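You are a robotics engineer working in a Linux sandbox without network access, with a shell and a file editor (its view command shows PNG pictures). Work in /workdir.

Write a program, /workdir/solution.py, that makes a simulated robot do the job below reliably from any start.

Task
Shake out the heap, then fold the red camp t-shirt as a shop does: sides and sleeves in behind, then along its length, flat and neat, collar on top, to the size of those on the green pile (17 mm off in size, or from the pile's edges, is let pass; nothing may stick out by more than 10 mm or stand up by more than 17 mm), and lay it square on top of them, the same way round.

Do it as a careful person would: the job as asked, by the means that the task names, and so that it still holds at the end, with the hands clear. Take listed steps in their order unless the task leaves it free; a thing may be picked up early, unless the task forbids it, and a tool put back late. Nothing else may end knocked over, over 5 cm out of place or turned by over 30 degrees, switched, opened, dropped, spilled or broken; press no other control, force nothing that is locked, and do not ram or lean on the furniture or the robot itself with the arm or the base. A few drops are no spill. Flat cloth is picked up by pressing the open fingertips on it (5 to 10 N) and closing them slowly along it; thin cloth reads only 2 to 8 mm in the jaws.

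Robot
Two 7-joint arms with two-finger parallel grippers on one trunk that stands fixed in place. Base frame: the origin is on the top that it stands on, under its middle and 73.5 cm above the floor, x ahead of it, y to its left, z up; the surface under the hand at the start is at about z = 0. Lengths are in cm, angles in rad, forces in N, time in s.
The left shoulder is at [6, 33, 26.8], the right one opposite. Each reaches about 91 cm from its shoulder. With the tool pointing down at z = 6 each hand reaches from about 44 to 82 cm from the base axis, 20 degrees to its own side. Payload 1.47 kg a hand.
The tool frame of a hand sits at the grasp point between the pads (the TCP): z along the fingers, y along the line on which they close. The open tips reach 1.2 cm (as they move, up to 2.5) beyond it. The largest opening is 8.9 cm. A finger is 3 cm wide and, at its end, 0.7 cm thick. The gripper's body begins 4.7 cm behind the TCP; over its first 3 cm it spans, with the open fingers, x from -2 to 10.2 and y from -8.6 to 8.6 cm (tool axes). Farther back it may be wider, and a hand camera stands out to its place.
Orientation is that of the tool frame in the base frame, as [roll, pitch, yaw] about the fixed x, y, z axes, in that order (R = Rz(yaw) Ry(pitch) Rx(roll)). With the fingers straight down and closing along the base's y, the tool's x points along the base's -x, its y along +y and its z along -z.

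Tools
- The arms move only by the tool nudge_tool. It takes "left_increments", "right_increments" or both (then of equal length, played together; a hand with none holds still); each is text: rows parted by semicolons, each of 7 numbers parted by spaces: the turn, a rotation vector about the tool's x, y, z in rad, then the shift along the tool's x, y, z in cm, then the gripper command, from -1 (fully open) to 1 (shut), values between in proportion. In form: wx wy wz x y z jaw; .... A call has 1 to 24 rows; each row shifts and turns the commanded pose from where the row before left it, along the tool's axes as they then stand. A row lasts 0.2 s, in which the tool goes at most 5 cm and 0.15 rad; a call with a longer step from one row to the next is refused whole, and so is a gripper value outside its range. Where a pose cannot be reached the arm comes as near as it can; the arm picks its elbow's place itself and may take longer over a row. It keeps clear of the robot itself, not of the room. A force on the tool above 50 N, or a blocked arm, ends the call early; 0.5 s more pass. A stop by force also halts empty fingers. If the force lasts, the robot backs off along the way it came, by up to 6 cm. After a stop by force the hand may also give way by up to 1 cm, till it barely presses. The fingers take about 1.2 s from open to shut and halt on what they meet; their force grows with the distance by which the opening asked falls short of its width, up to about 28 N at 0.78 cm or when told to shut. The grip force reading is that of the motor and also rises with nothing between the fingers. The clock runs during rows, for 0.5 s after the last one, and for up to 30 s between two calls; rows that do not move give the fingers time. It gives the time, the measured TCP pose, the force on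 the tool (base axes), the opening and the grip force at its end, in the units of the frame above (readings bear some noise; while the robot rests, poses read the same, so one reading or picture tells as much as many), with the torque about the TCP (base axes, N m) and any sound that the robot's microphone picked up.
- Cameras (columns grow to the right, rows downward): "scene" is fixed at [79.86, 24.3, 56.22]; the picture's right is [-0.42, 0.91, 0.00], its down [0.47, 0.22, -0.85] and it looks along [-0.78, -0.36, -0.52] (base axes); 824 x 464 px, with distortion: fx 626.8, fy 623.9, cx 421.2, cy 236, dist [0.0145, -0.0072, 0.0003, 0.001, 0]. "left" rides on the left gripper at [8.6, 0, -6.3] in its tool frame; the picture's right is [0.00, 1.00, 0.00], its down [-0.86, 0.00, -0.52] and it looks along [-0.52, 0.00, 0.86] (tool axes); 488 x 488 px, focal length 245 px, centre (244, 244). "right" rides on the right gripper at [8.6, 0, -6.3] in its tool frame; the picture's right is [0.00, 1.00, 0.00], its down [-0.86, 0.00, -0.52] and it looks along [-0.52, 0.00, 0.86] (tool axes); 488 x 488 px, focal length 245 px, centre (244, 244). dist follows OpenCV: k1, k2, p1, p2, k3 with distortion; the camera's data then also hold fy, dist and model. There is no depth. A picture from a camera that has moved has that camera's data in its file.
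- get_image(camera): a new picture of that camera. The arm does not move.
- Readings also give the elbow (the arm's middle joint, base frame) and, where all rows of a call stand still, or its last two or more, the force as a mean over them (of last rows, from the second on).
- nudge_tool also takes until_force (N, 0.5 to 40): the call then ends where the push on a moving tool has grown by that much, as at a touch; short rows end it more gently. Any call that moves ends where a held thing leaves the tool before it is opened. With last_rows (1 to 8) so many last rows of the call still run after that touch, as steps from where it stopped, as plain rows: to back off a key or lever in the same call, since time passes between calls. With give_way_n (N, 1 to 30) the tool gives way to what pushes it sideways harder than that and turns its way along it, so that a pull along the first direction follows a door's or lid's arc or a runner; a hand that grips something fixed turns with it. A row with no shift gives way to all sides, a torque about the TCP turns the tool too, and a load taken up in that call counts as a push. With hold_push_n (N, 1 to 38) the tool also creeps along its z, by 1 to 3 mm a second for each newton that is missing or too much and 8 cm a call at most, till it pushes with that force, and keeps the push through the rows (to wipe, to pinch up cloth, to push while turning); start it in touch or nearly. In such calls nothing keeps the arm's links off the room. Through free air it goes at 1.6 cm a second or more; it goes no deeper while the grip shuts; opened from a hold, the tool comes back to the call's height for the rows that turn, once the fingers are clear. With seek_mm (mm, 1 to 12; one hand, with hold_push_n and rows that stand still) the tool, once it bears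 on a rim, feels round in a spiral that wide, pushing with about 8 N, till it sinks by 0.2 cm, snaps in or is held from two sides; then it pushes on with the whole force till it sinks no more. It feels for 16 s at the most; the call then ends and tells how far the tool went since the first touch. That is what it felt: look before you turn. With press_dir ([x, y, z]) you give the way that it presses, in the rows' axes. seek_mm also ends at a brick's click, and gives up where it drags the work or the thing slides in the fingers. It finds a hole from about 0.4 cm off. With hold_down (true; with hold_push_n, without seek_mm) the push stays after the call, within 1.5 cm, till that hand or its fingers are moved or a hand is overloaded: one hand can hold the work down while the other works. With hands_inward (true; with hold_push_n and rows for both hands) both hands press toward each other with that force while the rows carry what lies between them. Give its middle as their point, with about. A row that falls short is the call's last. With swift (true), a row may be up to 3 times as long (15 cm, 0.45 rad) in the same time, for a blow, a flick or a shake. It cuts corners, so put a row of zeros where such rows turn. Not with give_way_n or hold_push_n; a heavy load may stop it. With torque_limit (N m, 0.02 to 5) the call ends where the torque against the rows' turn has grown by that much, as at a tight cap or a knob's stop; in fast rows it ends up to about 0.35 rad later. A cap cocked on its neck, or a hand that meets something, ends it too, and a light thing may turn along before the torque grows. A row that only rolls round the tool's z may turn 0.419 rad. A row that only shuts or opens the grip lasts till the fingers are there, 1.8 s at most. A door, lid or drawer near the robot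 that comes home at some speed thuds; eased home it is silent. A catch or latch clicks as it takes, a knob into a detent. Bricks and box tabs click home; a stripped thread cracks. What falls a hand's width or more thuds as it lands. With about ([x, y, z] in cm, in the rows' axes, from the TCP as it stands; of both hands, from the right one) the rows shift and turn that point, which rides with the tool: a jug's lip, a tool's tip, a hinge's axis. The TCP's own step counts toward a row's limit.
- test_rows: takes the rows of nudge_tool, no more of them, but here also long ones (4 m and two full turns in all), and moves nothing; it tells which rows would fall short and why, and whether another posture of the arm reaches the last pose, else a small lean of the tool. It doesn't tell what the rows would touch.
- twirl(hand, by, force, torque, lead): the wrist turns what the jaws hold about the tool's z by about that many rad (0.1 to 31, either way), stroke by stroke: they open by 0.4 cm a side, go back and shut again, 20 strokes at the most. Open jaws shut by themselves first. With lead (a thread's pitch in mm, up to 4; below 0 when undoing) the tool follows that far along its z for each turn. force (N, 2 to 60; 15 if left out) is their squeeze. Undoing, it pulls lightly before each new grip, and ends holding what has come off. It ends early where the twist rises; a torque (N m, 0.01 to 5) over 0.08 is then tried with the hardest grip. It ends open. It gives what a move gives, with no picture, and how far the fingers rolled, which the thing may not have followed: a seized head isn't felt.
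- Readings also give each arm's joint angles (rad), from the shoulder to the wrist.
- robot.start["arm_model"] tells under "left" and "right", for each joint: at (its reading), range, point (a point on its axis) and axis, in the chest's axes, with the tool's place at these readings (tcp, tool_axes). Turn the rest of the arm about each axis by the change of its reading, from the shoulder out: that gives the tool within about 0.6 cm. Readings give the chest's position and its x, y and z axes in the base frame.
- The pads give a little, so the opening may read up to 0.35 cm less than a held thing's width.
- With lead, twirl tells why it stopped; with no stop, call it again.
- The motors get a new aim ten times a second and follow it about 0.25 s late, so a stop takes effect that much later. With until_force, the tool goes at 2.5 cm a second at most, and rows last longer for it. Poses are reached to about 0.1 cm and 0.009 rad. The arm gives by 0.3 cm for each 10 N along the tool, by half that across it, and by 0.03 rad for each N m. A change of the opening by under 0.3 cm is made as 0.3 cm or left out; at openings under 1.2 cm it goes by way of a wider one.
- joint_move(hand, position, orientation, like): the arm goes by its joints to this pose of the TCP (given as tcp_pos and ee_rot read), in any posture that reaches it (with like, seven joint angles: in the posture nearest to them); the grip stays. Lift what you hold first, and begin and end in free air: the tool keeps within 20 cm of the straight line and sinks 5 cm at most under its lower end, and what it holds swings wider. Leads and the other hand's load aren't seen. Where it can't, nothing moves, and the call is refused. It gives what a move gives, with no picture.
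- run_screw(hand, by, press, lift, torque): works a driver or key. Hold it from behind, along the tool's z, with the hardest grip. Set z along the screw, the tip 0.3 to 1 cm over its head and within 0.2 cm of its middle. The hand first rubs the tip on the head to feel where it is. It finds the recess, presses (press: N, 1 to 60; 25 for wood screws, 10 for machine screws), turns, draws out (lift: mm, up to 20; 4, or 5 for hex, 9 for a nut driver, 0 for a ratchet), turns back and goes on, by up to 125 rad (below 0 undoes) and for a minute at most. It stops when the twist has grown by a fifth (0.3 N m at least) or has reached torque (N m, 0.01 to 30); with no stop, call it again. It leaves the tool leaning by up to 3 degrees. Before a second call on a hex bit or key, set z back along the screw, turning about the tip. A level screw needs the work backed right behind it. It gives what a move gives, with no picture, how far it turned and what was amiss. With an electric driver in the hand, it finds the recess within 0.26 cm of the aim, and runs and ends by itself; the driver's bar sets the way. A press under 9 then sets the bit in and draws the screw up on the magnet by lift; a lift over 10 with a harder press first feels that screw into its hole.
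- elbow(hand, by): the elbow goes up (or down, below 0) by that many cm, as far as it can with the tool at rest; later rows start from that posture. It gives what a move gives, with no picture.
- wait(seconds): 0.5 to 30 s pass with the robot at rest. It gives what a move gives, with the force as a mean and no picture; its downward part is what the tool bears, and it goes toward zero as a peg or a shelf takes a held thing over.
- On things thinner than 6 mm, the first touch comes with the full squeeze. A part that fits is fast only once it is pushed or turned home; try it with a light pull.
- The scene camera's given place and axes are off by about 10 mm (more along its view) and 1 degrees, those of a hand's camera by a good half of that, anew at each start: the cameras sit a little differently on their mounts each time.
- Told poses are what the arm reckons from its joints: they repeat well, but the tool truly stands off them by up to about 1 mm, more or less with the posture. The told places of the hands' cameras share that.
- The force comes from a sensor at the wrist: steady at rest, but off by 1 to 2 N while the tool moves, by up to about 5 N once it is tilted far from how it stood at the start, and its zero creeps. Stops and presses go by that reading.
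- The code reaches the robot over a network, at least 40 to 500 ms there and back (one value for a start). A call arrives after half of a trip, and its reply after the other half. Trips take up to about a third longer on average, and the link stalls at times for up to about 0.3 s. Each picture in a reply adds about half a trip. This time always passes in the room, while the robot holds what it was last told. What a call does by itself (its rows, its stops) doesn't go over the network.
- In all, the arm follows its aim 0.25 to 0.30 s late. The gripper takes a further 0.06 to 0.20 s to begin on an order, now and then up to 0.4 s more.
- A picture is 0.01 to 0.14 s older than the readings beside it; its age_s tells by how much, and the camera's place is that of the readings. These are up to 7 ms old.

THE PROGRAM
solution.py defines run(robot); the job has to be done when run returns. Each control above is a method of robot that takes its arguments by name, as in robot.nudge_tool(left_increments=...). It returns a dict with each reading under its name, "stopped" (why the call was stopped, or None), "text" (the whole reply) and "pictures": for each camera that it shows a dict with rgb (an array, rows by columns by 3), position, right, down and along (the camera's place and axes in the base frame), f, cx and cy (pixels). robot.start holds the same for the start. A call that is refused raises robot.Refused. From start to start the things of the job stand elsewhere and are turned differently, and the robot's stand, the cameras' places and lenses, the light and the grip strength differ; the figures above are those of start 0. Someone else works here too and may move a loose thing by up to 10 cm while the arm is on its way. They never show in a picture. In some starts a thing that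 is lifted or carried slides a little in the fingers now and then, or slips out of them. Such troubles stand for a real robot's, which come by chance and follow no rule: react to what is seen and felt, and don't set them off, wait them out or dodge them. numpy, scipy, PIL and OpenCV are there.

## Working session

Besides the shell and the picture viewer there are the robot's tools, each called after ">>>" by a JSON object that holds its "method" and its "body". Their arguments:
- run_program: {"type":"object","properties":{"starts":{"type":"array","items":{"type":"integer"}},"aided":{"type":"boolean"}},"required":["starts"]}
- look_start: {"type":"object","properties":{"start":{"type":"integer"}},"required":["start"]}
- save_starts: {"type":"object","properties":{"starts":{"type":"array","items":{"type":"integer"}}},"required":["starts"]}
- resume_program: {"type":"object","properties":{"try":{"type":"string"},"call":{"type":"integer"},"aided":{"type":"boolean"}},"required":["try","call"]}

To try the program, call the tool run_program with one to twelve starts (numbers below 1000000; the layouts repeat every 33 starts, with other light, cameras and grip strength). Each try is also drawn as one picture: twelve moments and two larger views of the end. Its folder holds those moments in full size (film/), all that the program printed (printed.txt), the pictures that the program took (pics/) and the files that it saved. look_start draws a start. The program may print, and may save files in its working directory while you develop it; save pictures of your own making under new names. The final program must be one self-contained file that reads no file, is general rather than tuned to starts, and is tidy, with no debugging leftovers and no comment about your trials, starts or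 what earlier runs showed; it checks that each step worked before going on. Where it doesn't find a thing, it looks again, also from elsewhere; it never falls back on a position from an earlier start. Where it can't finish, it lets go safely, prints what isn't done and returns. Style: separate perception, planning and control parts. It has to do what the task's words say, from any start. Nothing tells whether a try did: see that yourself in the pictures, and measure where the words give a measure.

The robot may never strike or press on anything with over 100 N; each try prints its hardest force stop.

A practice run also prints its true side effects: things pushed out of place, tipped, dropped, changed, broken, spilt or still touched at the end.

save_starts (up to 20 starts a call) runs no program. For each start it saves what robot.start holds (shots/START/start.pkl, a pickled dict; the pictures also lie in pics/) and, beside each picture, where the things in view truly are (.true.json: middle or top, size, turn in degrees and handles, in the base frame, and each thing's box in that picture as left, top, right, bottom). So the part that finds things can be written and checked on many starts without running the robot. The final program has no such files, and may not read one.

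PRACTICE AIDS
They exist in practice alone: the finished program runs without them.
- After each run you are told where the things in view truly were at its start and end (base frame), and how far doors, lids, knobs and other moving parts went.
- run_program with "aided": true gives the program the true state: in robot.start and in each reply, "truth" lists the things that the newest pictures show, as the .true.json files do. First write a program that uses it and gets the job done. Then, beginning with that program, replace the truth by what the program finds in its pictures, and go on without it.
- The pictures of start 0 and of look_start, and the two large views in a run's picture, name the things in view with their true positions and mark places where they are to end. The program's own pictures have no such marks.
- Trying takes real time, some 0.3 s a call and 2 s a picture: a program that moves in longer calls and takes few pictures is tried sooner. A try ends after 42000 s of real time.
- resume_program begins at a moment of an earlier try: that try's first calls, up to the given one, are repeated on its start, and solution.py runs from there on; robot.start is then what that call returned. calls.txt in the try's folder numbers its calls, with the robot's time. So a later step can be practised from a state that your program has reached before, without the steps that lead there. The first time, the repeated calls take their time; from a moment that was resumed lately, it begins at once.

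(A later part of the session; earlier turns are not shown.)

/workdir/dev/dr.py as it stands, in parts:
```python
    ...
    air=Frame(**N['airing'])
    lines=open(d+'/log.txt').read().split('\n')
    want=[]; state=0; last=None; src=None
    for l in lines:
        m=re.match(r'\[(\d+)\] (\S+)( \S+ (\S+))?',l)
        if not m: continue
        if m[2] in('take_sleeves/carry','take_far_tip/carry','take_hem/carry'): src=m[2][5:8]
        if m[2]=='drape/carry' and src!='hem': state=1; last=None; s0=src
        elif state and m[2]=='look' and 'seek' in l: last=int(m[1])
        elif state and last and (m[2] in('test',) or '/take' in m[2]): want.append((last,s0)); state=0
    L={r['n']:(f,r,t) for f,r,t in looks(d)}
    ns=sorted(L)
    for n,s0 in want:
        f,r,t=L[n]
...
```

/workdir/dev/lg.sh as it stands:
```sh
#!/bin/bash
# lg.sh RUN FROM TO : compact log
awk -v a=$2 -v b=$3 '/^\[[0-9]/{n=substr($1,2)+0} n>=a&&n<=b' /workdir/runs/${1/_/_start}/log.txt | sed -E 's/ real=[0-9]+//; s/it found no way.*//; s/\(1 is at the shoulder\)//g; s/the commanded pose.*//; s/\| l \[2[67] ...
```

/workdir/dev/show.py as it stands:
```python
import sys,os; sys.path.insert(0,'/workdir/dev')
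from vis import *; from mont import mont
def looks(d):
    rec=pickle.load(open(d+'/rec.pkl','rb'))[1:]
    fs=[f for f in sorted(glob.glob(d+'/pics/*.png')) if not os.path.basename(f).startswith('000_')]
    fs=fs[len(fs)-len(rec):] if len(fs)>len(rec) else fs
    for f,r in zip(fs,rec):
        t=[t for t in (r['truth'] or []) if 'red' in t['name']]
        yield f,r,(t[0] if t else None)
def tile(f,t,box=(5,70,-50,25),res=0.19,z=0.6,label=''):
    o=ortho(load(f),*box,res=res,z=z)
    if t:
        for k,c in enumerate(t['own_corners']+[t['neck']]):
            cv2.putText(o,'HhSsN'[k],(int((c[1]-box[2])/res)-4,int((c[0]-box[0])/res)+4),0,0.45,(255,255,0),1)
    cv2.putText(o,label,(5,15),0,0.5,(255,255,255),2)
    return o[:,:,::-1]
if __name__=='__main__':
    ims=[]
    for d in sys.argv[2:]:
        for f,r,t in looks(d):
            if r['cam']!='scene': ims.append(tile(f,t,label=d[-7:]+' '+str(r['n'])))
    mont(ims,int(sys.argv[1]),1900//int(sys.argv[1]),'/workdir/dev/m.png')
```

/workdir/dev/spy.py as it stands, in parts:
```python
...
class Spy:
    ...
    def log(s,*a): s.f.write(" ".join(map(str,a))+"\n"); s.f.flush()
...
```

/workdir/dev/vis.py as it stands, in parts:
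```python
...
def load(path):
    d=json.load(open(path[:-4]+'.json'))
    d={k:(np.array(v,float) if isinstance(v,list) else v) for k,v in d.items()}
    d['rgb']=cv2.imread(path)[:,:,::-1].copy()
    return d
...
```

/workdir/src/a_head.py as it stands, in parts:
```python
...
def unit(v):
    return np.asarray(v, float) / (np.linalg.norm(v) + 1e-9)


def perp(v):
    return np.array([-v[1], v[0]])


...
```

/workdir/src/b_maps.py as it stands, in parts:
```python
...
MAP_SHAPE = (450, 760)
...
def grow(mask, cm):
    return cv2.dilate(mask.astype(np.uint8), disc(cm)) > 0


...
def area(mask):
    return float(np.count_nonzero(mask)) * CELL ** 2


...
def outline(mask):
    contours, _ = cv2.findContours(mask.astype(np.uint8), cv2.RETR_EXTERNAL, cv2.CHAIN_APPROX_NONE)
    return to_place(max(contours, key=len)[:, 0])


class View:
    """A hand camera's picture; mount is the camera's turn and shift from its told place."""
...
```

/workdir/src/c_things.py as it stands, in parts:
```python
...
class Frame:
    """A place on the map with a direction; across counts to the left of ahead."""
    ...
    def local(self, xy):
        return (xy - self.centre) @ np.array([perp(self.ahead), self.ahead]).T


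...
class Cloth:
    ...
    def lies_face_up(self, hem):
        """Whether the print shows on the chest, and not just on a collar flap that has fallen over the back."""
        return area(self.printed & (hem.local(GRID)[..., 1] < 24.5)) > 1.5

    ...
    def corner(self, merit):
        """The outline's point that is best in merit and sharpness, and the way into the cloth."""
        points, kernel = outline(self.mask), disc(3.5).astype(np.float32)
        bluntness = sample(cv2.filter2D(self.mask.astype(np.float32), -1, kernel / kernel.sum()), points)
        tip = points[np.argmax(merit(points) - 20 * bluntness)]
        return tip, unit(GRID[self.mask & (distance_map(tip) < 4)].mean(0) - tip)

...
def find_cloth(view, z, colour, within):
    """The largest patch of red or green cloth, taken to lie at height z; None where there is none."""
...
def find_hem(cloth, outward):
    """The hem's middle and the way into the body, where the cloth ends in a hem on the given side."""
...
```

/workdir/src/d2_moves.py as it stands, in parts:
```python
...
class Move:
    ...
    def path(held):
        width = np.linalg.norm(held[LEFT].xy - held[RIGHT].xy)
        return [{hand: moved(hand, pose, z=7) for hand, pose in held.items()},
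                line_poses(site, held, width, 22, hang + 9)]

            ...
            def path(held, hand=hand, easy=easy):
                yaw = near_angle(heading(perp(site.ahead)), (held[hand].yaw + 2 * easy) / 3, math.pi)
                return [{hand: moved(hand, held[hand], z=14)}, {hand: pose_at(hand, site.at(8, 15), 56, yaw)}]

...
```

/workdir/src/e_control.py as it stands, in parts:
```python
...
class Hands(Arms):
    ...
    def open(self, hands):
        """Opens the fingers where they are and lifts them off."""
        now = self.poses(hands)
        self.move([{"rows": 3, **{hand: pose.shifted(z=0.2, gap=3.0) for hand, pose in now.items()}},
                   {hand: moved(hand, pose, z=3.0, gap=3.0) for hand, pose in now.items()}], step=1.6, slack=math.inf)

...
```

```bash
cd /workdir/dev && cat sh.py; ls /workdir/runs | tail -14; ./lg.sh 041_150 300 460 | cut -c1-170 | grep -v 'test_rows' | head -80
```

```text
import sys; sys.path.insert(0,'/workdir/dev')
from show import *
exec("".join(open(f'/workdir/src/{n}.py').read() for n in ('a_head','b_maps','c_things')))
def views(d,skip=('survey',)):
    rec=pickle.load(open(d+'/rec.pkl','rb')); M=rec[0].get('notes',{}).get('mounts') or {h:np.zeros(6) for h in HANDS}
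    for f,r,t in looks(d):
        if r['cam']!='scene' and not any(s in r['tag'] for s in skip): yield View(r['cam'],load(f),M[r['cam']]),r,t
def top(v,t,label,c=None,half=(27,30),res=0.1,z=0.6):
    c=v.eye[:2] if c is None else c
    X,Y=np.meshgrid(np.arange(-half[0],half[0],res)+c[0],np.arange(-half[1],half[1],res)+c[1],indexing='ij')
    im=cv2.remap(v.rgb,v.pixel(np.stack([X,Y],-1),z).astype(np.float32),None,cv2.INTER_CUBIC)[:,:,::-1].copy()
    if t:
        for k,q in enumerate(t['own_corners']+[t['neck']]):
            cv2.putText(im,'HhSsN'[k],(int((q[1]-Y[0,0])/res)-4,int((q[0]-X[0,0])/res)+4),0,0.5,(0,255,255),1)
        label+=f" z{t['top_z']}"
    cv2.putText(im,label,(5,22),0,0.7,(255,255,255),2); return im
if __name__=='__main__':
    cols=int(sys.argv[1]); ims=[top(v,t,d.split('/')[-1].replace('start','')+' '+str(r['n'])) for d in sys.argv[2:] for v,r,t in views(d)]
    mont(ims,cols,min(600,1900//cols),'/workdir/dev/m.png')
040_start111
040_start113
041_start132
041_start136
041_start137
041_start141
041_start144
041_start148
041_start150
041_start156
041_start157
041_start160
041_start162
041_start163
[300] look right seek/look [[[33.3, -32.1, 0.2], [19.4, -33.6, 0.2], [25.9, -46.3, 0.1], [29.0, -53.6, 4.0]], [30.6, -53.7, 0.9], 0.27, 6.2]
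[301] travel/swing t=523.3 | r [20.6,-34.3,18.5] F[0.0,0.0,0.1] g2.0 e38 j0.0,0.0 
[302] test take/can_reach
[303] take/take t=526.3 | r [21.1,-34.5,3.7] F[0.2,-0.4,0.3] g4.0 e37 j-1.3,0.8 
[304] take/take t=529.4 | r [20.4,-34.4,3.0] F[1.5,-0.1,6.8] g0.49 e37 j-1.4,0.8 
[305] trail/carry t=533.8 | r [29.1,-21.2,58.4] F[0.3,-0.5,-0.4] g0.43 e54 j-0.6,-0.5 
[306] shake/carry t=536.6 | r [29.1,-21.2,58.4] F[0.0,0.1,-0.5] g0.43 e54 j-0.6,-0.5 
[307] trail/carry t=541.8 | r [29.8,-57.0,4.4] F[0.2,0.4,0.2] g0.43 e24 j-1.5,-1.4 
[308] travel/raise_elbows t=543.5 | r [29.8,-56.9,4.4] F[0.3,0.0,0.3] g0.43 e49 j-1.6,-1.6 
[309] travel/swing t=546.6 | l [22.1,-19.0,41.9] F[0.0,-0.3,-0.1] g2.03 e54 j-0.0,1.4 | r [29.8,-56.9,4.4] F[0.2,0.3,0.2] g0.43 e49 j-1.6,-1.6 
[310] look left take_far_tip/look [[[21.8, -37.4, 0.8], [28.4, -57.7, 1.5], [29.2, -27.4, 0.2], [23.0, -12.5, 0.8]], [32.2, -20.1, 0.4], 0.4, 5.2]
[311] travel/raise_elbows t=548.4 | l [22.1,-19.0,41.9] F[0.0,0.0,0.0] g2.03 e54 j-0.0,1.3 | r [29.8,-56.9,4.4] F[0.2,0.1,0.4] g0.43 e56 j-1.4,-2.0 
[312] travel/swing t=551.0 | l [23.5,-14.5,18.4] F[0.3,0.2,-0.1] g2.03 e55 j0.0,-0.2 | r [29.8,-56.9,4.5] F[0.1,0.2,0.3] g0.43 e56 j-1.4,-2.0 
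[313] test take/can_reach
[314] take/take t=553.0 | l [23.5,-14.5,3.7] F[-0.2,-0.1,0.2] g4.03 e52 j-0.0,-0.2 | r [29.8,-56.9,4.5] F[0.1,0.1,0.3] g0.43 e56 j-1.4,-2.0 
[315] take/take t=556.1 | l [23.5,-14.2,2.7] F[1.2,-1.0,5.8] g0.4 e51 j-0.0,-0.2 | r [29.8,-56.9,4.5] F[0.1,0.1,0.3] g0.43 e56 j-1.4,-2.0 
[316] take_far_tip/carry t=558.9 | l [36.2,-7.4,43.1] F[-0.1,-0.4,-0.2] g0.4 e55 j-0.1,-0.7 | r [36.0,-50.4,43.5] F[0.0,0.0,-0.5] g0.43 e55 j-0.6,-1.8 
[317] stretch/carry t=560.6 | l [36.3,-5.5,43.0] F[-0.2,-1.3,-0.3] g0.4 e55 j-0.1,-0.7 | r [35.9,-52.5,43.4] F[0.0,1.0,-0.2] g0.43 e55 j-0.6,-1.9 
[318] shake/carry t=563.0 | l [36.3,-5.4,43.1] F[-0.1,-1.3,-0.3] g0.4 e55 j-0.0,-0.7 | r [35.9,-52.5,43.4] F[-0.1,0.9,-0.1] g0.43 e55 j-0.6,-1.9 
[319] drape/carry t=567.7 | l [13.9,-6.6,3.3] F[-0.1,-0.4,-0.2] g0.4 e55 j0.1,-0.2 | r [14.1,-51.8,3.3] F[0.6,-0.1,1.2] g0.43 e50 j-1.1,-2.1 
[320] test release/can_reach
[321] test release/can_reach
[322] release/release t=570.0 | l [10.9,-6.5,6.3] F[-0.2,-0.2,-0.2] g2.0 e56 j0.1,-0.1 | r [11.1,-51.9,6.3] F[0.2,0.2,0.0] g2.0 e45 j-1.0,-2.3 
[323] travel/raise_elbows t=571.4 | l [10.9,-6.5,6.3] F[-0.2,-0.3,-0.1] g2.0 e56 j0.1,-0.1 | r [11.1,-51.9,6.3] F[0.1,-0.1,0.2] g2.0 e51 j-0.4,-2.6 
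[324] look/travel t=572.7 | l [10.9,-6.5,18.4] F[-0.2,0.2,-0.2] g2.0 e57 j0.1,-0.1 | r [11.1,-51.9,18.5] F[0.1,-0.2,0.5] g2.0 e45 j-0.3,-2.6 
[325] travel/swing t=575.8 | r [11.1,-51.9,18.5] F[0.2,-0.1,0.2] g2.0 e45 j-0.3,-2.6 
[326] travel/swing t=579.8 | r [23.1,-28.9,49.9] F[0.0,0.0,0.2] g2.0 e48 j0.0,0.2 
[327] look right seek/look [[[27.1, -35.7, 0.1], [12.7, -53.3, 0.2], [44.8, -41.4, 0.3], [12.3, -5.2, 1.3]], [35.0, -17.6, 0.2], 0.73, 3.1]
[328] look right seek/look [[[27.1, -35.7, 0.1], [12.7, -53.3, 0.2], [44.8, -41.4, 0.3], [12.3, -5.2, 1.3]], [35.0, -17.6, 0.2], 0.73, 3.1]
[329] travel/swing t=582.4 | r [42.7,-40.9,18.5] F[0.0,-0.2,0.1] g2.0 e56 j0.0,0.4 
[330] test take/can_reach
[331] take/take t=584.4 | r [42.9,-40.9,3.7] F[0.3,-0.2,0.2] g3.96 e55 j0.0,0.4 
[332] take/take t=587.4 | r [42.6,-40.6,2.6] F[0.7,-1.4,7.1] g0.4 e55 j0.0,0.4 
[333] trail/carry t=591.1 | r [29.0,-21.1,58.3] F[0.2,0.1,-0.6] g0.4 e56 j0.4,1.8 
[334] shake/carry t=594.0 | r [29.0,-21.1,58.3] F[0.2,0.1,-0.6] g0.4 e56 j0.4,1.8 
[335] trail/carry t=599.2 | r [29.9,-56.8,4.4] F[0.0,0.0,0.2] g0.4 e56 j-0.2,0.8 
[336] travel/swing t=602.3 | l [22.1,-19.0,41.9] F[0.0,-0.1,-0.1] g2.0 e54 j-0.0,1.4 | r [29.9,-56.8,4.4] F[-0.1,0.2,0.1] g0.4 e56 j-0.2,0.8 
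[337] look left take_far_tip/look [[[24.0, -6.9, 0.7], [29.4, -31.8, 0.2], [30.1, -58.5, 2.7], [37.3, -18.2, 0.1]], [35.0, -36.0, 0.1], 0.42, 3.6]
[338] travel/swing t=605.3 | l [24.4,-9.3,18.5] F[-0.1,-0.1,0.2] g2.0 e56 j0.0,-0.3 | r [30.0,-56.8,4.4] F[0.0,0.2,0.1] g0.4 e56 j-0.2,0.8 
[339] test take/can_reach
[340] take/take t=607.3 | l [24.4,-9.3,3.7] F[0.0,-0.3,0.1] g4.0 e53 j0.1,-0.3 | r [30.0,-56.8,4.4] F[-0.1,0.1,0.0] g0.4 e56 j-0.2,0.8 
[341] take/take t=610.3 | l [24.4,-8.9,2.7] F[-0.9,-1.1,6.8] g0.49 e53 j0.1,-0.3 | r [30.0,-56.8,4.4] F[-0.1,0.1,0.2] g0.4 e56 j-0.2,0.8 
[342] take_far_tip/carry t=613.0 | l [36.3,-4.9,43.0] F[-0.2,-0.3,-0.6] g0.49 e55 j0.0,-0.7 | r [36.0,-53.1,43.5] F[-0.2,0.7,-0.5] g0.4 e56 j-0.0,1.0 
[343] stretch/carry t=613.9 | l [36.2,-4.9,43.1] F[-0.1,-0.4,-0.4] g0.49 e55 j0.0,-0.7 | r [36.0,-53.1,43.5] F[0.1,0.4,-0.4] g0.4 e56 j-0.0,1.0 
[344] shake/carry t=616.3 | l [36.2,-4.8,43.1] F[-0.2,-0.6,-0.3] g0.49 e55 j0.0,-0.7 | r [36.0,-53.2,43.5] F[0.0,0.3,-0.3] g0.4 e56 j-0.1,1.0 
[345] drape/carry t=621.0 | l [14.0,-5.7,3.2] F[0.1,-0.1,0.2] g0.49 e55 j0.2,-0.1 | r [14.0,-52.0,3.3] F[0.3,-0.2,0.1] g0.4 e55 j-0.3,0.6 
[346] test release/can_reach
[347] test release/can_reach
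[348] release/release t=623.7 | l [11.0,-5.7,6.3] F[-0.2,-0.1,-0.3] g2.0 e56 j0.3,-0.1 | r [11.0,-52.1,6.4] F[0.3,-0.1,0.0] g2.0 e51 j-0.5,0.6 
[349] look/travel t=624.9 | l [11.0,-5.7,18.4] F[-0.3,0.0,-0.2] g2.0 e56 j0.2,-0.2 | r [10.9,-52.0,18.5] F[0.1,-0.2,0.4] g2.0 e44 j-0.3,0.6 
[350] travel/swing t=627.9 | r [11.0,-52.1,18.5] F[0.0,-0.2,0.2] g2.0 e44 j-0.3,0.6 
[351] travel/swing t=630.0 | r [23.1,-28.9,49.9] F[0.0,-0.1,0.2] g2.0 e48 j0.0,0.2 
[352] look right seek/look [[[12.7, -3.5, 0.5], [34.1, -24.9, 0.4], [12.2, -53.3, 1.3], [45.3, -17.2, 0.6]], [35.5, -41.6, 0.2], 0.65, 3.2]
[353] look right seek/look [[[12.7, -3.5, 0.5], [34.1, -24.9, 0.4], [12.2, -53.3, 1.3], [45.3, -17.2, 0.6]], [35.5, -41.6, 0.2], 0.65, 3.2]
[354] travel/swing t=632.6 | r [43.2,-17.8,18.5] F[0.0,-0.2,0.0] g2.0 e57 j-0.0,-0.3 
[355] test take/can_reach
[356] take/take t=634.6 | r [43.2,-17.8,3.7] F[0.0,-0.2,0.2] g4.0 e55 j-0.0,-0.2 
[357] take/take t=637.7 | r [43.0,-18.0,2.6] F[-0.6,0.8,7.1] g0.43 e55 j-0.0,-0.3 
[358] trail/carry t=641.1 | r [29.1,-20.9,58.2] F[0.2,-0.2,-0.3] g0.43 e56 j-0.0,-1.1 
[359] shake/carry t=643.9 | r [29.1,-20.9,58.2] F[0.1,-0.3,-0.7] g0.43 e56 j-0.1,-1.1 
[360] trail/carry t=649.1 | r [29.8,-57.0,4.6] F[0.2,0.0,0.3] g0.43 e55 j-1.5,-2.0 
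[361] travel/raise_elbows t=650.2 | r [29.8,-57.1,4.7] F[0.1,0.1,0.1] g0.43 e56 j-1.4,-2.1 
[362] travel/swing t=653.3 | l [22.1,-19.0,41.9] F[0.1,0.0,-0.2] g2.0 e54 j-0.0,1.3 | r [29.8,-57.1,4.7] F[0.1,0.1,0.0] g0.43 e56 j-1.4,-2.1 
[363] look left take_far_tip/look [[[35.0, -28.9, 3.8], [22.1, -17.7, 0.2], [32.9, -16.1, 1.0], [30.0, -55.1, 3.0]], [28.0, -38.2, 1.3], 0.41, 3.8]
[364] travel/raise_elbows t=655.1 | l [22.1,-19.0,41.9] F[0.1,0.0,-0.2] g2.0 e54 j-0.0,1.3 | r [29.8,-57.0,4.7] F[-0.1,0.1,0.1] g0.43 e56 j-0.8,-2.3 
[365] travel/swing t=658.2 | l [33.7,-17.8,18.5] F[-0.1,-0.2,-0.2] g2.0 e52 j0.1,-0.6 | r [29.8,-57.0,4.7] F[0.0,0.2,0.2] g0.43 e56 j-0.8,-2.3 
[366] test take/can_reach
[367] take/take t=660.2 | l [33.7,-17.8,3.7] F[-0.1,-0.1,0.0] g4.0 e48 j0.0,-0.6 | r [29.8,-57.0,4.7] F[-0.1,0.2,0.2] g0.43 e56 j-0.8,-2.3 
[368] take/take t=663.2 | l [33.9,-17.5,2.7] F[0.5,-1.9,5.5] g0.43 e48 j0.0,-0.6 | r [29.8,-57.0,4.7] F[-0.1,0.2,0.4] g0.43 e56 j-0.8,-2.3 
[369] take_far_tip/carry t=666.1 | l [36.3,-9.1,43.0] F[-0.2,-0.4,-0.2] g0.43 e54 j0.1,-0.6 | r [36.0,-48.8,43.5] F[0.0,0.2,-0.1] g0.43 e56 j-0.3,-1.9 
[370] stretch/carry t=668.6 | l [36.3,-6.5,43.0] F[-0.1,-1.4,-0.2] g0.43 e55 j0.0,-0.7 | r [36.0,-51.5,43.5] F[0.1,0.8,-0.2] g0.43 e56 j-0.4,-2.0 STOP stopped in row 10 (
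[371] stretch/carry t=670.5 | l [36.3,-5.5,42.9] F[-0.1,-2.6,-0.6] g0.43 e55 j0.0,-0.7 | r [36.1,-52.4,43.4] F[0.0,2.4,0.1] g0.43 e56 j-0.4,-2.0 STOP stopped in row 3 (ri
[372] shake/carry t=672.7 | l [36.3,-5.5,43.0] F[-0.3,-2.5,-0.2] g0.43 e55 j0.1,-0.7 | r [36.0,-52.3,43.4] F[0.1,1.9,-0.3] g0.43 e56 j-0.4,-2.0 
[373] drape/carry t=677.4 | l [14.0,-6.4,3.3] F[-0.3,-1.4,0.1] g0.43 e55 j0.2,-0.1 | r [14.0,-51.7,3.4] F[1.3,0.8,3.7] g0.49 e53 j-0.8,-2.3 
[374] test release/can_reach
[375] test release/can_reach
[376] release/release t=679.7 | l [11.0,-6.3,6.2] F[-0.1,-0.4,-0.4] g2.03 e56 j0.3,-0.1 | r [11.0,-51.8,6.3] F[-0.1,-0.2,0.2] g1.96 e48 j-0.8,-2.4 
[377] look/travel t=681.0 | l [10.9,-6.3,18.6] F[-0.2,-0.3,-0.2] g2.03 e56 j0.3,-0.2 | r [11.1,-51.8,18.5] F[0.1,0.1,-0.5] g1.96 e42 j-0.5,-2.4 
[378] travel/swing t=683.8 | r [11.1,-51.8,18.6] F[0.3,-0.2,0.2] g1.96 e42 j-0.5,-2.4 
[379] travel/swing t=687.6 | r [23.1,-29.0,49.9] F[0.2,-0.1,0.3] g1.96 e48 j0.0,0.2 
```

```bash
cd /workdir/dev && cat > air.py <<'E'
"each look after an airing drape: what the program concluded"
import sys,re; sys.path.insert(0,'/workdir/dev')
from sh import *
def hem_dbg(cloth,outward):
    a, b = (cloth.corner(lambda points: points @ (outward + side * perp(outward)))[0] for side in (1, -1))
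    inward, width = perp(unit(b - a)), np.linalg.norm(b - a)
    hem = Frame((a + b) / 2, -np.sign(inward @ outward) * inward)
    across, along = hem.local(outline(cloth.mask)).T
    rim = along[(np.abs(across) < width / 2 - 4) & (along < 12)]
    cuts = [across[np.abs(along - depth) < 0.3] for depth in (4, 11, 18)]
    return f"w{width:.1f} rim {np.ptp(rim) if len(rim) else -1:.1f} cuts "+" ".join(f"{np.ptp(c):.1f}/{c.max()+c.min():.1f}" if len(c) else "-" for c in cuts)
ims=[]
for d in sorted(sum((glob.glob('/workdir/runs/'+p) for p in sys.argv[1:]),[])):
    rec=pickle.load(open(d+'/rec.pkl','rb')); N=rec[0]['notes']; A=Frame(**N['airing']); T=np.unpackbits(N['table']).reshape(MAP_SHAPE)>0
    print(d[-12:])
    L={r['n']:(f,r,t) for f,r,t in looks(d)}
    armed=False
    for r in rec[1:]:
        tag=r.get('tag','')
        if tag.startswith('drape/carry'): armed=True
        if armed and r['n'] in L and 'seek' in tag:
            f,r,t=L[r['n']]; armed=False
            v=View(r['cam'],load(f),N['mounts'][r['cam']]); c=find_cloth(v,0.6,'red',grow(T,6))
            if not c: print(r['n'],'none'); continue
            h=find_hem(c,A.ahead); C=np.array(t['own_corners'])[:,:2] if t else None
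            names=''
            if t:
                loc=A.local(np.array(t['own_corners']+[t['neck']])[:,:2]); names=' '.join(f"{k}({p[0]:.0f},{p[1]:.0f})" for k,p in zip('HhSsN',loc))
            print(' ',r['n'],f"A{area(c.mask):.0f} whole {int(c.whole)} print {area(c.printed):.0f} hem {int(bool(h))}",('up' if h and c.lies_face_up(h) else ''),hem_dbg(c,A.ahead),names)
E
python3 air.py '041_start150' '041_start144' 041_start162 041_start163
```

```text
041_start144
041_start150
041_start162
041_start163
```

```bash
cd /workdir/dev && python3 - <<'E'
import pickle
rec=pickle.load(open('/workdir/runs/041_start150/rec.pkl','rb'))
for r in rec[20:30]: print({k:(v if k in('n','tag','kind','cam') else '..') for k,v in r.items()})
E
cat show.py | head -40; cat spy.py
```

```text
{'n': 109, 'kind': 'look', 'tag': 'seek/look', 'cam': 'left', 'truth': '..'}
{'n': 112, 'kind': 'look', 'tag': 'seek/look', 'cam': 'right', 'truth': '..'}
{'n': 129, 'kind': 'look', 'tag': 'seek/look', 'cam': 'right', 'truth': '..'}
{'n': 130, 'kind': 'look', 'tag': 'seek/look', 'cam': 'right', 'truth': '..'}
{'n': 144, 'kind': 'look', 'tag': 'seek/look', 'cam': 'right', 'truth': '..'}
{'n': 145, 'kind': 'look', 'tag': 'seek/look', 'cam': 'right', 'truth': '..'}
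{'n': 152, 'kind': 'look', 'tag': 'release/peek', 'cam': 'left', 'truth': '..'}
{'n': 153, 'kind': 'look', 'tag': 'release/peek', 'cam': 'right', 'truth': '..'}
{'n': 161, 'kind': 'look', 'tag': 'seek/look', 'cam': 'right', 'truth': '..'}
{'n': 168, 'kind': 'look', 'tag': 'release/peek', 'cam': 'left', 'truth': '..'}
import sys,os; sys.path.insert(0,'/workdir/dev')
from vis import *; from mont import mont
def looks(d):
    rec=pickle.load(open(d+'/rec.pkl','rb'))[1:]
    fs=[f for f in sorted(glob.glob(d+'/pics/*.png')) if not os.path.basename(f).startswith('000_')]
    fs=fs[len(fs)-len(rec):] if len(fs)>len(rec) else fs
    for f,r in zip(fs,rec):
        t=[t for t in (r['truth'] or []) if 'red' in t['name']]
        yield f,r,(t[0] if t else None)
def tile(f,t,box=(5,70,-50,25),res=0.19,z=0.6,label=''):
    o=ortho(load(f),*box,res=res,z=z)
    if t:
        for k,c in enumerate(t['own_corners']+[t['neck']]):
            cv2.putText(o,'HhSsN'[k],(int((c[1]-box[2])/res)-4,int((c[0]-box[0])/res)+4),0,0.45,(255,255,0),1)
    cv2.putText(o,label,(5,15),0,0.5,(255,255,255),2)
    return o[:,:,::-1]
if __name__=='__main__':
    ims=[]
    for d in sys.argv[2:]:
        for f,r,t in looks(d):
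            if r['cam']!='scene': ims.append(tile(f,t,label=d[-7:]+' '+str(r['n'])))
    mont(ims,int(sys.argv[1]),1900//int(sys.argv[1]),'/workdir/dev/m.png')
import pickle as _pk, time as _tm, sys as _sys
class Spy:
    "development wrapper: logs calls and truth to files"
    def __init__(s,robot):
        s.r=robot; s.start=robot.start; s.Refused=robot.Refused; s.n=0; s.t0=_tm.time(); s.f=open("log.txt","w"); s.rec=[]; s.truth=None; s.pile=None; s.notes={}
        s.take(robot.start); s.rec.append(dict(n=0,kind="start",truth=robot.start.get("truth"),notes=s.notes))
    def take(s,rep):
        for t in rep.get("truth") or []:
            if "red" in t["name"]: s.truth=t
            if "green" in t["name"] and t["centre"][2]>3: s.pile=t
    def log(s,*a): s.f.write(" ".join(map(str,a))+"\n"); s.f.flush()
    def tag(s):
        f=_sys._getframe(2); names=[]
        while f and f.f_code.co_name!="run":
            if f.f_code.co_name not in("move","picture","<listcomp>","<dictcomp>","<genexpr>"): names.append(f.f_code.co_name)
            f=f.f_back
        return "/".join(names[:2][::-1])
    def __getattr__(s,name):
        fn=getattr(s.r,name)
        def call(**kw):
            try: rep=fn(**kw)
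            except s.Refused as e:
                s.log(f"[-] REFUSED {name} {s.tag()}",kw.get("hand"),[round(x) for x in kw.get("position",[])],str(e)[:100]); raise
            s.n+=1; s.take(rep); tag=s.tag()
            if name=="get_image":
                s.log(f"[{s.n}] look {kw['camera']} {tag}",s.truth and [s.truth[k] for k in("own_corners","neck","lies_open","top_z")])
                s.rec.append(dict(n=s.n,kind="look",tag=tag,cam=kw["camera"],truth=rep.get("truth")))
                _pk.dump(s.rec,open("rec.pkl","wb"))
            elif name=="test_rows":
                s.log(f"[{s.n}] test {tag}",*[k[0]+" "+v[v.find("("):][:110] for k,v in rep.items() if "fall short" in k])
            elif "t" in rep:
                s.log(f"[{s.n}] {tag} t={rep['t']} real={_tm.time()-s.t0:.0f}",*[f"| {h[0]} {[round(x,1) for x in rep[h+'_tcp_pos']]} F{rep[h+'_wrist_force']} g{rep[h+'_finger_gap']} e{rep[h+'_elbow'][2]:.0f} j{rep[h+'_joint angles'][2]:.1f},{rep[h+'_joint angles'][6]:.1f}".replace(", ",",") for h in ("left","right")],
                      "STOP "+str(rep["stopped"])[:150] if rep["stopped"] else "",*[l[:220] for l in rep["text"].split("\n") if "short" in l or "sound" in l or "slid" in l])
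            return rep
        return call
```

```bash
cd /workdir/dev && python3 - <<'E'
s=open('air.py').read()
s=s.replace("""    for r in rec[1:]:
        tag=r.get('tag','')
        if tag.startswith('drape/carry'): armed=True
        if armed and r['n'] in L and 'seek' in tag:
            f,r,t=L[r['n']]; armed=False""","""    lines=open(d+'/log.txt').read().split('\\n')
    for i,l in enumerate(lines):
        if l.startswith('## St'): print(l)
        m=re.match(r'\\[(\\d+)\\] (.*)',l)
        if not m: continue
        n=int(m.group(1)); tag=m.group(2)
        if tag.startswith('take_hem/carry'): print('  take hem'); hemmed=True
        if re.match('take_(far_tip|sleeves)/carry',tag): hemmed=False; kind=tag[5:12]
        if tag.startswith('drape/carry') and not hemmed: armed=True
        if armed and n in L and 'seek' in tag:
            f,r,t=L[n]; armed=False""").replace("print(' ',r['n'],","print(' ',r['n'],kind,")
open('air.py','w').write(s)
E
python3 air.py '041*'
```

```text
041_start132
  59 far_tip A958 whole 1 print 87 hem 0  w22.4 rim 0.9 cuts 27.4/4.4 30.8/15.7 37.0/15.8 H(23,-2) h(1,15) S(-24,-6) s(7,29) N(-17,18)
  84 far_tip A966 whole 1 print 0 hem 0  w22.4 rim 12.1 cuts 26.6/4.8 31.5/17.3 37.6/16.5 H(1,17) h(23,-2) S(8,30) s(-20,-2) N(-17,19)
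  102 sleeves A1010 whole 1 print 0 hem 1  w31.4 rim 0.8 cuts 31.6/0.3 31.2/0.6 31.2/0.9 H(-20,26) h(11,30) S(22,-0) s(-21,-5) N(-2,9)
  take hem
## Starting again: once more
  310 far_tip A1020 whole 1 print 89 hem 0  w31.8 rim 15.7 cuts 35.3/-4.5 36.6/-15.2 42.1/-17.1 H(-8,8) h(-25,-0) S(-13,28) s(24,-3) N(12,20)
  335 far_tip A1063 whole 1 print 0 hem 1  w30.4 rim 0.4 cuts 30.6/-0.6 31.8/0.2 32.2/0.6 H(16,30) h(-14,30) S(-24,-1) s(24,-1) N(-0,9)
  364 far_tip A919 whole 1 print 0 hem 0  w22.8 rim 11.4 cuts 27.5/5.8 32.1/17.2 39.9/18.2 H(2,11) h(23,-2) S(6,27) s(-24,-2) N(-18,17)
  383 sleeves A1029 whole 1 print 4 hem 1 up w30.5 rim 0.7 cuts 31.1/1.2 31.3/2.0 31.1/2.8 H(-16,28) h(15,30) S(23,-1) s(-21,-6) N(-2,7)
  take hem
041_start136
  65 far_tip A966 whole 1 print 80 hem 0  w31.9 rim 15.6 cuts 34.5/4.4 35.2/14.2 38.0/13.1 H(23,-1) h(2,14) S(-22,-2) s(8,30) N(-17,20)
  91 far_tip A939 whole 1 print 0 hem 0  w32.0 rim 15.7 cuts 35.3/5.2 36.8/15.7 38.2/12.7 H(0,18) h(22,-2) S(8,28) s(-20,-2) N(-16,19)
  112 sleeves A1017 whole 1 print 0 hem 1  w31.0 rim 0.7 cuts 30.5/0.8 31.7/0.4 31.8/0.4 H(-17,29) h(14,29) S(22,-1) s(-22,-4) N(-2,9)
  take hem
## Starting again: the arms do not reach
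  288 far_tip A782 whole 1 print 47 hem 0  w34.7 rim 2.0 cuts 35.5/0.5 41.3/-2.1 26.1/15.5 H(-7,23) h(-22,-3) S(-0,20) s(23,8) N(20,4)
  316 far_tip A728 whole 1 print 0 hem 0  w44.5 rim 28.4 cuts 32.8/-10.9 17.0/-31.5 4.0/-45.6 H(-25,-0) h(-3,18) S(22,-2) s(0,24) N(19,7)
  344 far_tip A1100 whole 1 print 0 hem 1  w31.5 rim 0.4 cuts 31.9/-0.4 32.0/-0.5 32.1/-0.8 H(-16,31) h(16,30) S(24,-1) s(-24,-1) N(-0,9)
  370 far_tip A926 whole 1 print 78 hem 0  w22.8 rim 11.9 cuts 27.2/5.4 32.4/17.4 39.8/18.3 H(23,-2) h(-2,14) S(-24,-7) s(6,28) N(-18,17)
  398 far_tip A1003 whole 1 print 0 hem 0  w23.1 rim 12.5 cuts 27.7/5.1 32.2/17.5 39.8/18.1 H(1,16) h(24,-2) S(8,29) s(-22,-2) N(-16,19)
  416 sleeves A1044 whole 1 print 0 hem 1  w31.8 rim 0.3 cuts 31.9/0.0 31.8/0.2 31.8/0.6 H(-20,28) h(13,30) S(23,-1) s(-20,-4) N(-2,9)
  take hem
041_start137
  59 far_tip A613 whole 1 print 0 hem 0  w41.8 rim 27.1 cuts 25.7/16.4 9.3/38.3 - H(25,-2) h(4,20) S(-18,1) s(4,20) N(-18,6)
  86 far_tip A556 whole 1 print 0 hem 0  w43.8 rim 20.2 cuts 34.8/-3.0 10.7/15.2 - H(-22,17) h(-15,-2) S(15,-0) s(-14,-1) N(6,-4)
  113 far_tip A825 whole 1 print 0 hem 0  w32.0 rim 3.3 cuts 34.2/-1.8 39.6/-2.9 25.5/13.0 H(-26,-0) h(-8,21) S(25,8) s(-2,25) N(18,10)
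  138 far_tip A959 whole 1 print 0 hem 0  w32.1 rim 16.0 cuts 34.2/3.8 35.4/13.6 38.1/12.6 H(3,13) h(22,-1) S(8,29) s(-21,-3) N(-16,20)
  155 sleeves A1002 whole 1 print 0 hem 1  w30.7 rim 0.8 cuts 31.2/0.3 31.4/1.4 31.5/1.7 H(-18,27) h(13,30) S(22,-2) s(-24,-2) N(-2,8)
  take hem
## Starting again: once more
  362 far_tip A578 whole 1 print 0 hem 0  w37.1 rim 24.6 cuts 39.8/2.6 6.9/39.3 - H(-9,10) h(-15,4) S(2,21) s(22,1) N(12,-0)
  389 far_tip A912 whole 1 print 84 hem 0  w31.9 rim 15.3 cuts 35.1/4.9 35.2/14.7 38.7/13.3 H(23,-1) h(6,4) S(-22,-3) s(9,29) N(-16,19)
  414 far_tip A984 whole 1 print 0 hem 0  w22.6 rim 12.0 cuts 26.2/4.6 31.4/17.0 38.1/17.0 H(3,15) h(23,-2) S(8,30) s(-20,-2) N(-16,20)
  431 sleeves A1019 whole 1 print 0 hem 1  w30.1 rim 0.6 cuts 31.5/0.3 31.3/0.7 31.3/0.8 H(-17,27) h(12,30) S(23,-1) s(-24,-2) N(-2,9)
  take hem
041_start141
  58 far_tip A1086 whole 1 print 0 hem 1  w29.8 rim 0.4 cuts 30.4/0.7 31.6/0.1 31.8/0.1 H(15,30) h(-15,30) S(-24,-1) s(24,-1) N(-0,8)
  83 far_tip A1082 whole 1 print 1 hem 1  w30.2 rim 0.3 cuts 31.2/0.5 31.8/0.3 31.8/0.4 H(-20,28) h(11,29) S(21,-1) s(-27,-3) N(-4,6)
  108 far_tip A926 whole 1 print 82 hem 0  w22.6 rim 11.8 cuts 27.9/5.4 31.8/17.4 39.9/19.2 H(24,-2) h(1,13) S(-21,-5) s(5,28) N(-18,15)
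  133 far_tip A1008 whole 1 print 0 hem 0  w32.5 rim 16.0 cuts 35.0/4.7 36.8/15.8 41.7/16.7 H(4,18) h(25,-2) S(11,31) s(-23,-2) N(-14,22)
  150 sleeves A1061 whole 1 print 0 hem 1  w31.4 rim 0.3 cuts 31.6/-0.2 31.8/-0.2 32.0/-0.2 H(-18,30) h(14,31) S(24,-1) s(-24,-2) N(-0,9)
  take hem
## Starting again: once more
  351 far_tip A1007 whole 1 print 0 hem 0  w22.0 rim 13.6 cuts 26.5/-5.3 30.0/-17.7 37.7/-20.8 H(-22,13) h(-16,7) S(18,-2) s(-5,35) N(14,18)
  368 sleeves A1098 whole 1 print 18 hem 1 up w28.8 rim 0.5 cuts 29.4/-0.1 30.6/-0.3 31.4/-1.3 H(-13,31) h(15,32) S(22,-1) s(-23,-1) N(2,6)
  take hem
  take hem
041_start144
  61 far_tip A642 whole 1 print 0 hem 0  w39.7 rim 26.4 cuts 37.0/-4.1 12.3/-29.1 - H(20,-1) h(5,19) S(-22,-2) s(20,-4) N(-2,-1)
  88 far_tip A717 whole 1 print 0 hem 0  w32.7 rim 4.3 cuts 34.2/0.4 38.9/-2.6 24.2/15.4 H(-8,21) h(-20,-1) S(5,20) s(23,11) N(21,-1)
  117 far_tip A847 whole 1 print 0 hem 0  w21.2 rim 1.5 cuts 27.6/-7.1 31.9/-14.6 40.3/-14.7 H(-24,-2) h(-6,15) S(24,-3) s(-6,27) N(17,14)
  142 far_tip A965 whole 1 print 0 hem 1  w30.2 rim 0.5 cuts 31.3/-1.1 31.5/-1.5 31.7/-1.5 H(-11,29) h(20,24) S(22,0) s(-24,-0) N(0,10)
  171 far_tip A1013 whole 1 print 0 hem 1  w30.1 rim 0.5 cuts 31.3/-0.0 31.2/-0.6 31.8/0.2 H(11,29) h(-20,26) S(-21,-2) s(23,-2) N(-0,8)
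  199 far_tip A1062 whole 1 print 0 hem 1  w31.0 rim 0.5 cuts 31.4/-0.7 31.6/-0.9 32.0/-1.0 H(-18,29) h(13,28) S(21,-0) s(-27,-1) N(-3,7)
## Starting again: the shirt does not come open
  242 far_tip A544 whole 1 print 0 hem 0  w48.2 rim 19.2 cuts 22.4/20.4 - - H(-7,8) h(-9,1) S(23,-1) s(-23,8) N(2,13)
  269 far_tip A730 whole 1 print 59 hem 0  w25.6 rim 1.8 cuts 28.9/2.5 37.2/9.6 29.6/0.4 H(7,24) h(20,-2) S(-6,18) s(-10,10) N(-19,-2)
  300 far_tip A975 whole 1 print 0 hem 0  w31.1 rim 15.0 cuts 34.3/-5.1 37.0/-16.1 38.2/-12.4 H(-20,-3) h(-8,15) S(23,-2) s(-14,29) N(10,21)
  317 sleeves A1072 whole 1 print 4 hem 1 up w30.0 rim 0.4 cuts 30.8/-0.1 31.4/-0.3 31.4/-0.4 H(-16,31) h(15,30) S(25,-2) s(-24,-1) N(1,8)
  take hem
041_start148
  59 far_tip A808 whole 1 print 0 hem 0  w22.2 rim 1.0 cuts 27.6/4.8 36.2/8.2 31.1/-1.1 H(18,1) h(4,15) S(-19,-1) s(-3,24) N(-23,8)
  86 far_tip A940 whole 1 print 0 hem 0  w31.5 rim 15.7 cuts 34.9/4.6 35.7/14.4 38.3/12.5 H(0,15) h(22,-2) S(7,28) s(-21,-1) N(-17,20)
  103 sleeves A1006 whole 1 print 0 hem 1  w30.4 rim 0.6 cuts 30.8/0.7 31.4/1.7 31.6/2.4 H(-18,29) h(13,30) S(21,-1) s(-21,-4) N(-3,9)
  take hem
## Starting again: once more
  289 far_tip A872 whole 1 print 26 hem 0  w22.1 rim 13.2 cuts 25.4/-4.0 30.8/-17.2 37.0/-17.8 H(-12,12) h(-18,7) S(-6,30) s(21,-2) N(14,15)
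  314 far_tip A918 whole 1 print 76 hem 0  w32.0 rim 15.2 cuts 35.1/4.7 36.2/15.0 38.8/13.4 H(24,-1) h(7,3) S(-23,-2) s(10,27) N(-14,19)
  339 far_tip A980 whole 1 print 0 hem 0  w23.0 rim 11.6 cuts 27.2/5.5 32.4/16.9 39.8/16.8 H(0,16) h(24,-2) S(8,29) s(-21,-2) N(-17,19)
  356 sleeves A1013 whole 1 print 0 hem 1  w31.5 rim 0.7 cuts 31.6/0.3 31.8/0.6 31.6/1.2 H(-20,27) h(13,30) S(22,-0) s(-23,-3) N(-2,9)
  take hem
041_start150
  59 far_tip A766 whole 1 print 4 hem 0  w22.0 rim 0.8 cuts 27.5/5.5 34.4/13.8 33.3/6.4 H(22,-0) h(-2,19) S(-17,-2) s(0,24) N(-22,10)
  89 far_tip A949 whole 1 print 0 hem 0  w22.3 rim 12.5 cuts 28.2/6.0 30.8/16.8 38.0/16.7 H(5,12) h(15,10) S(6,32) s(-18,-2) N(-17,20)
  106 sleeves A998 whole 1 print 1 hem 1  w30.5 rim 0.9 cuts 31.1/0.1 30.5/0.5 30.1/1.9 H(-19,27) h(11,30) S(21,-0) s(-22,-7) N(-4,8)
  take hem
## Starting again: once more
  327 far_tip A1065 whole 1 print 94 hem 0  w31.6 rim 15.2 cuts 35.0/-4.8 37.4/-16.0 40.2/-14.6 H(-7,13) h(-24,-1) S(-12,31) s(24,-2) N(11,21)
  352 far_tip A921 whole 1 print 82 hem 0  w31.9 rim 15.6 cuts 34.7/4.7 36.6/16.1 25.5/1.4 H(26,-1) h(4,20) S(-24,-2) s(12,31) N(-13,22)
  380 far_tip A1021 whole 1 print 0 hem 1  w31.2 rim 0.4 cuts 31.8/-0.3 31.6/-0.3 31.6/-0.5 H(-18,31) h(14,31) S(22,-2) s(-24,-3) N(-1,1)
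  408 far_tip A798 whole 1 print 81 hem 0  w22.1 rim 12.5 cuts 27.2/5.7 30.5/17.7 38.8/21.3 H(23,-1) h(1,12) S(-22,-6) s(7,28) N(-16,16)
  436 far_tip A941 whole 1 print 0 hem 1  w30.6 rim 0.6 cuts 31.0/-0.8 31.2/-1.2 31.2/-1.4 H(-19,31) h(12,29) S(20,-3) s(-23,-5) N(-2,3)
  464 far_tip A759 whole 1 print 80 hem 0  w21.9 rim 12.9 cuts 23.7/2.8 30.5/17.4 38.5/20.5 H(23,-1) h(1,12) S(-23,-6) s(6,28) N(-16,15)
## Starting again: the shirt does not come open
041_start156
  58 far_tip A838 whole 1 print 16 hem 0  w32.1 rim 15.9 cuts 34.9/4.4 37.0/14.7 37.9/11.4 H(24,-2) h(3,18) S(-22,-5) s(10,25) N(-14,17)
  83 far_tip A951 whole 1 print 0 hem 0  w31.7 rim 15.7 cuts 35.5/4.3 36.8/15.5 40.4/14.7 H(1,17) h(23,-1) S(9,29) s(-23,-2) N(-15,20)
  100 sleeves A1055 whole 1 print 0 hem 1  w31.3 rim 0.7 cuts 31.5/0.1 31.9/0.4 31.9/0.8 H(-18,28) h(13,30) S(24,-1) s(-23,-2) N(-1,8)
  take hem
  take hem
## Starting again: once more
  323 far_tip A888 whole 1 print 0 hem 0  w22.3 rim 1.1 cuts 27.5/-5.2 30.9/-15.9 40.9/-18.1 H(-16,-2) h(-11,14) S(21,-3) s(-14,27) N(10,17)
  340 sleeves A1098 whole 1 print 15 hem 1 up w30.8 rim 0.5 cuts 30.8/-0.3 31.0/-0.5 31.2/-1.4 H(-16,31) h(15,30) S(24,-4) s(-23,-1) N(2,6)
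  take hem
  take hem
041_start157
  60 far_tip A678 whole 1 print 0 hem 0  w33.9 rim 13.0 cuts 36.1/0.3 33.0/5.5 20.9/17.3 H(20,4) h(11,12) S(-16,6) s(-10,21) N(-21,-3)
  91 far_tip A846 whole 1 print 0 hem 0  w31.6 rim 16.0 cuts 34.2/4.9 36.7/14.6 26.3/-1.0 H(4,20) h(24,-2) S(15,25) s(-25,-0) N(-10,20)
  119 far_tip A910 whole 1 print 25 hem 0  w32.0 rim 15.4 cuts 34.0/5.6 36.6/13.8 38.5/10.4 H(24,-2) h(1,17) S(-20,-1) s(10,26) N(-16,18)
  147 far_tip A952 whole 1 print 0 hem 0  w22.5 rim 12.7 cuts 26.6/4.9 31.2/17.2 37.7/17.5 H(3,14) h(21,-2) S(7,30) s(-18,-2) N(-17,18)
  164 sleeves A1008 whole 1 print 0 hem 1  w30.6 rim 0.5 cuts 30.8/0.2 31.0/0.7 30.8/1.2 H(-20,27) h(12,30) S(22,-1) s(-18,-6) N(-3,8)
  take hem
## Starting again: once more
  385 far_tip A972 whole 1 print 89 hem 0  w32.2 rim 15.7 cuts 35.5/-4.3 36.5/-15.6 42.0/-17.1 H(-3,17) h(-23,-1) S(-10,31) s(25,-3) N(14,22)
  410 far_tip A761 whole 1 print 89 hem 0  w32.0 rim 15.5 cuts 35.3/4.9 37.1/15.7 23.2/-4.4 H(24,-2) h(4,21) S(-24,-1) s(18,23) N(-8,19)
  438 far_tip A975 whole 1 print 0 hem 0  w22.4 rim 12.9 cuts 26.4/4.8 30.4/17.0 38.3/17.0 H(3,14) h(20,-1) S(7,30) s(-20,-2) N(-17,19)
  456 sleeves A1030 whole 1 print 0 hem 1  w29.6 rim 0.4 cuts 31.0/-0.6 31.4/-0.4 31.4/-0.5 H(-19,27) h(10,30) S(22,-0) s(-22,-5) N(-3,8)
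  take hem
041_start160
  60 far_tip A455 whole 1 print 0 hem 0  w46.3 rim 16.1 cuts 16.4/31.0 - - H(24,-2) h(7,1) S(-20,-2) s(21,0) N(-4,7)
  87 far_tip A591 whole 1 print 0 hem 0  w40.8 rim 19.8 cuts 40.4/-4.3 6.0/19.2 - H(-16,9) h(13,8) S(18,-3) s(-27,12) N(-1,14)
  115 far_tip A786 whole 1 print 0 hem 0  w25.6 rim 3.1 cuts 30.5/2.9 36.2/6.1 38.8/5.8 H(6,24) h(20,-2) S(-4,18) s(-19,16) N(-20,0)
  142 far_tip A932 whole 1 print 0 hem 0  w31.8 rim 15.1 cuts 34.8/-4.9 36.9/-15.8 30.4/-4.0 H(-21,-3) h(-8,17) S(23,-3) s(-15,27) N(10,19)
  160 sleeves A1073 whole 1 print 5 hem 1 up w30.6 rim 0.6 cuts 31.2/-0.6 31.6/-0.8 31.6/-1.4 H(-16,31) h(15,30) S(23,-3) s(-24,-1) N(0,8)
  take hem
## Starting again: once more
  362 far_tip A692 whole 1 print 0 hem 0  w31.8 rim 5.0 cuts 37.4/1.1 40.8/3.0 23.4/-14.8 H(-20,10) h(-22,7) S(11,21) s(14,18) N(20,-2)
  389 far_tip A548 whole 1 print 0 hem 0  w29.0 rim 5.2 cuts 33.3/-4.1 39.7/-13.5 8.0/13.4 H(12,4) h(10,13) S(-16,-4) s(-17,0) N(-17,20)
  416 far_tip A821 whole 1 print 0 hem 0  w33.1 rim 6.5 cuts 36.0/0.4 40.8/-1.3 41.2/-5.3 H(7,21) h(21,-2) S(-4,21) s(-27,15) N(-20,1)
  443 far_tip A941 whole 1 print 0 hem 0  w31.7 rim 15.1 cuts 34.8/-5.1 37.1/-16.8 30.9/-6.4 H(-21,-2) h(-8,17) S(23,-2) s(-15,28) N(10,20)
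## Starting again: stopped in row 1 (left hand): the arm was blocked (arm near the robot's body); the commanded pose is now the measured one
041_start162
  60 far_tip A722 whole 1 print 0 hem 0  w27.6 rim 2.2 cuts 33.0/3.9 38.9/5.6 19.3/-17.4 H(22,-2) h(3,20) S(-19,5) s(-2,21) N(-22,5)
  90 far_tip A906 whole 1 print 1 hem 0  w35.4 rim 4.6 cuts 34.4/-2.5 35.0/-2.6 35.0/-1.6 H(-19,24) h(-14,-5) S(12,8) s(18,23) N(14,-3)
  107 sleeves A587 whole 1 print 0 hem 0  w48.3 rim 22.5 cuts 1.4/-45.6 - - H(-25,-1) h(-2,17) S(14,9) s(2,20) N(21,1)
  137 far_tip A747 whole 1 print 0 hem 0  w27.9 rim 3.3 cuts 32.2/2.7 38.6/5.7 20.0/-15.3 H(24,-2) h(7,21) S(-12,-2) s(0,21) N(-21,5)
  164 far_tip A978 whole 1 print 37 hem 0  w22.2 rim 12.0 cuts 26.6/-4.6 31.1/-16.8 38.8/-18.5 H(-3,21) h(-23,0) S(-11,32) s(25,-2) N(13,22)
  189 far_tip A793 whole 1 print 86 hem 0  w32.3 rim 15.4 cuts 34.7/4.7 35.6/14.6 21.2/-4.2 H(24,-1) h(5,21) S(-24,-2) s(14,28) N(-11,21)
  217 far_tip A1105 whole 1 print 99 hem 1 up w30.6 rim 0.5 cuts 31.2/-0.5 31.2/-0.7 31.4/-1.0 H(-18,31) h(13,30) S(21,-2) s(-22,-4) N(-2,3)
  take hem
## Starting again: once more
  417 far_tip A881 whole 1 print 94 hem 0  w31.4 rim 15.6 cuts 34.4/-4.1 35.4/-14.6 32.8/-10.2 H(-7,10) h(-23,-2) S(-16,25) s(23,-3) N(9,19)
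  442 far_tip A555 whole 1 print 27 hem 0  w47.4 rim 25.1 cuts 14.7/-34.8 - - H(26,-1) h(4,21) S(-25,-1) s(22,5) N(-3,13)
  469 far_tip A986 whole 1 print 44 hem 0  w32.4 rim 15.6 cuts 35.5/-4.9 37.2/-16.7 41.9/-17.5 H(-4,20) h(-24,-1) S(-11,32) s(24,-2) N(13,22)
  494 far_tip A665 whole 1 print 78 hem 0  w31.8 rim 3.6 cuts 34.8/4.3 41.2/8.7 47.8/9.0 H(24,-1) h(6,18) S(-25,-1) s(20,17) N(-6,18)
  519 far_tip A956 whole 1 print 0 hem 0  w35.3 rim 4.9 cuts 37.3/-0.2 40.3/-0.9 43.3/-3.4 H(18,-0) h(18,16) S(-16,26) s(-6,10) N(-22,2)
  538 sleeves A1054 whole 1 print 96 hem 0  w31.9 rim 15.1 cuts 35.7/5.2 37.8/17.2 33.5/10.0 H(23,1) h(10,14) S(-23,-3) s(10,33) N(-12,21)
  566 far_tip A821 whole 1 print 0 hem 0  w21.7 rim 1.3 cuts 25.7/-3.9 30.1/-15.7 36.1/-15.7 H(-21,-3) h(-10,8) S(23,-2) s(-7,28) N(14,14)
## Starting again: the shirt does not come open
041_start163
  60 far_tip A600 whole 1 print 0 hem 0  w32.8 rim 11.5 cuts 36.4/1.6 38.7/0.7 13.8/-26.4 H(24,-2) h(9,18) S(-22,6) s(6,16) N(-17,4)
  88 far_tip A787 whole 1 print 0 hem 0  w27.7 rim 3.9 cuts 32.8/-2.3 38.8/-4.7 38.6/-1.0 H(-11,22) h(-17,2) S(0,18) s(18,15) N(18,1)
  113 far_tip A756 whole 1 print 0 hem 0  w21.6 rim 0.9 cuts 25.3/-1.9 36.6/-5.7 32.1/5.8 H(-20,-1) h(-12,15) S(16,0) s(-9,22) N(14,11)
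  139 far_tip A702 whole 1 print 74 hem 0  w42.1 rim 14.8 cuts 43.6/-1.5 30.9/-1.9 15.9/4.6 H(-20,22) h(-18,3) S(14,1) s(-12,-3) N(7,-2)
  166 far_tip A781 whole 1 print 0 hem 0  w31.3 rim 3.3 cuts 34.4/-5.3 39.6/-10.4 25.4/5.7 H(-18,2) h(-10,15) S(20,-1) s(-20,20) N(6,17)
  193 far_tip A689 whole 1 print 0 hem 0  w44.8 rim 29.9 cuts 32.5/-10.0 13.4/-33.4 - H(1,23) h(19,2) S(24,-1) s(-25,-0) N(0,8)
## Starting again: the shirt does not come open
  237 far_tip A889 whole 1 print 0 hem 0  w22.7 rim 12.9 cuts 26.9/5.0 30.6/16.1 37.2/17.0 H(-0,14) h(22,-1) S(6,29) s(-19,-5) N(-17,17)
  256 sleeves A996 whole 1 print 0 hem 1  w30.0 rim 0.8 cuts 30.0/1.3 31.0/2.2 30.9/3.2 H(-18,26) h(13,30) S(23,-0) s(-24,-3) N(-2,8)
  take hem
```

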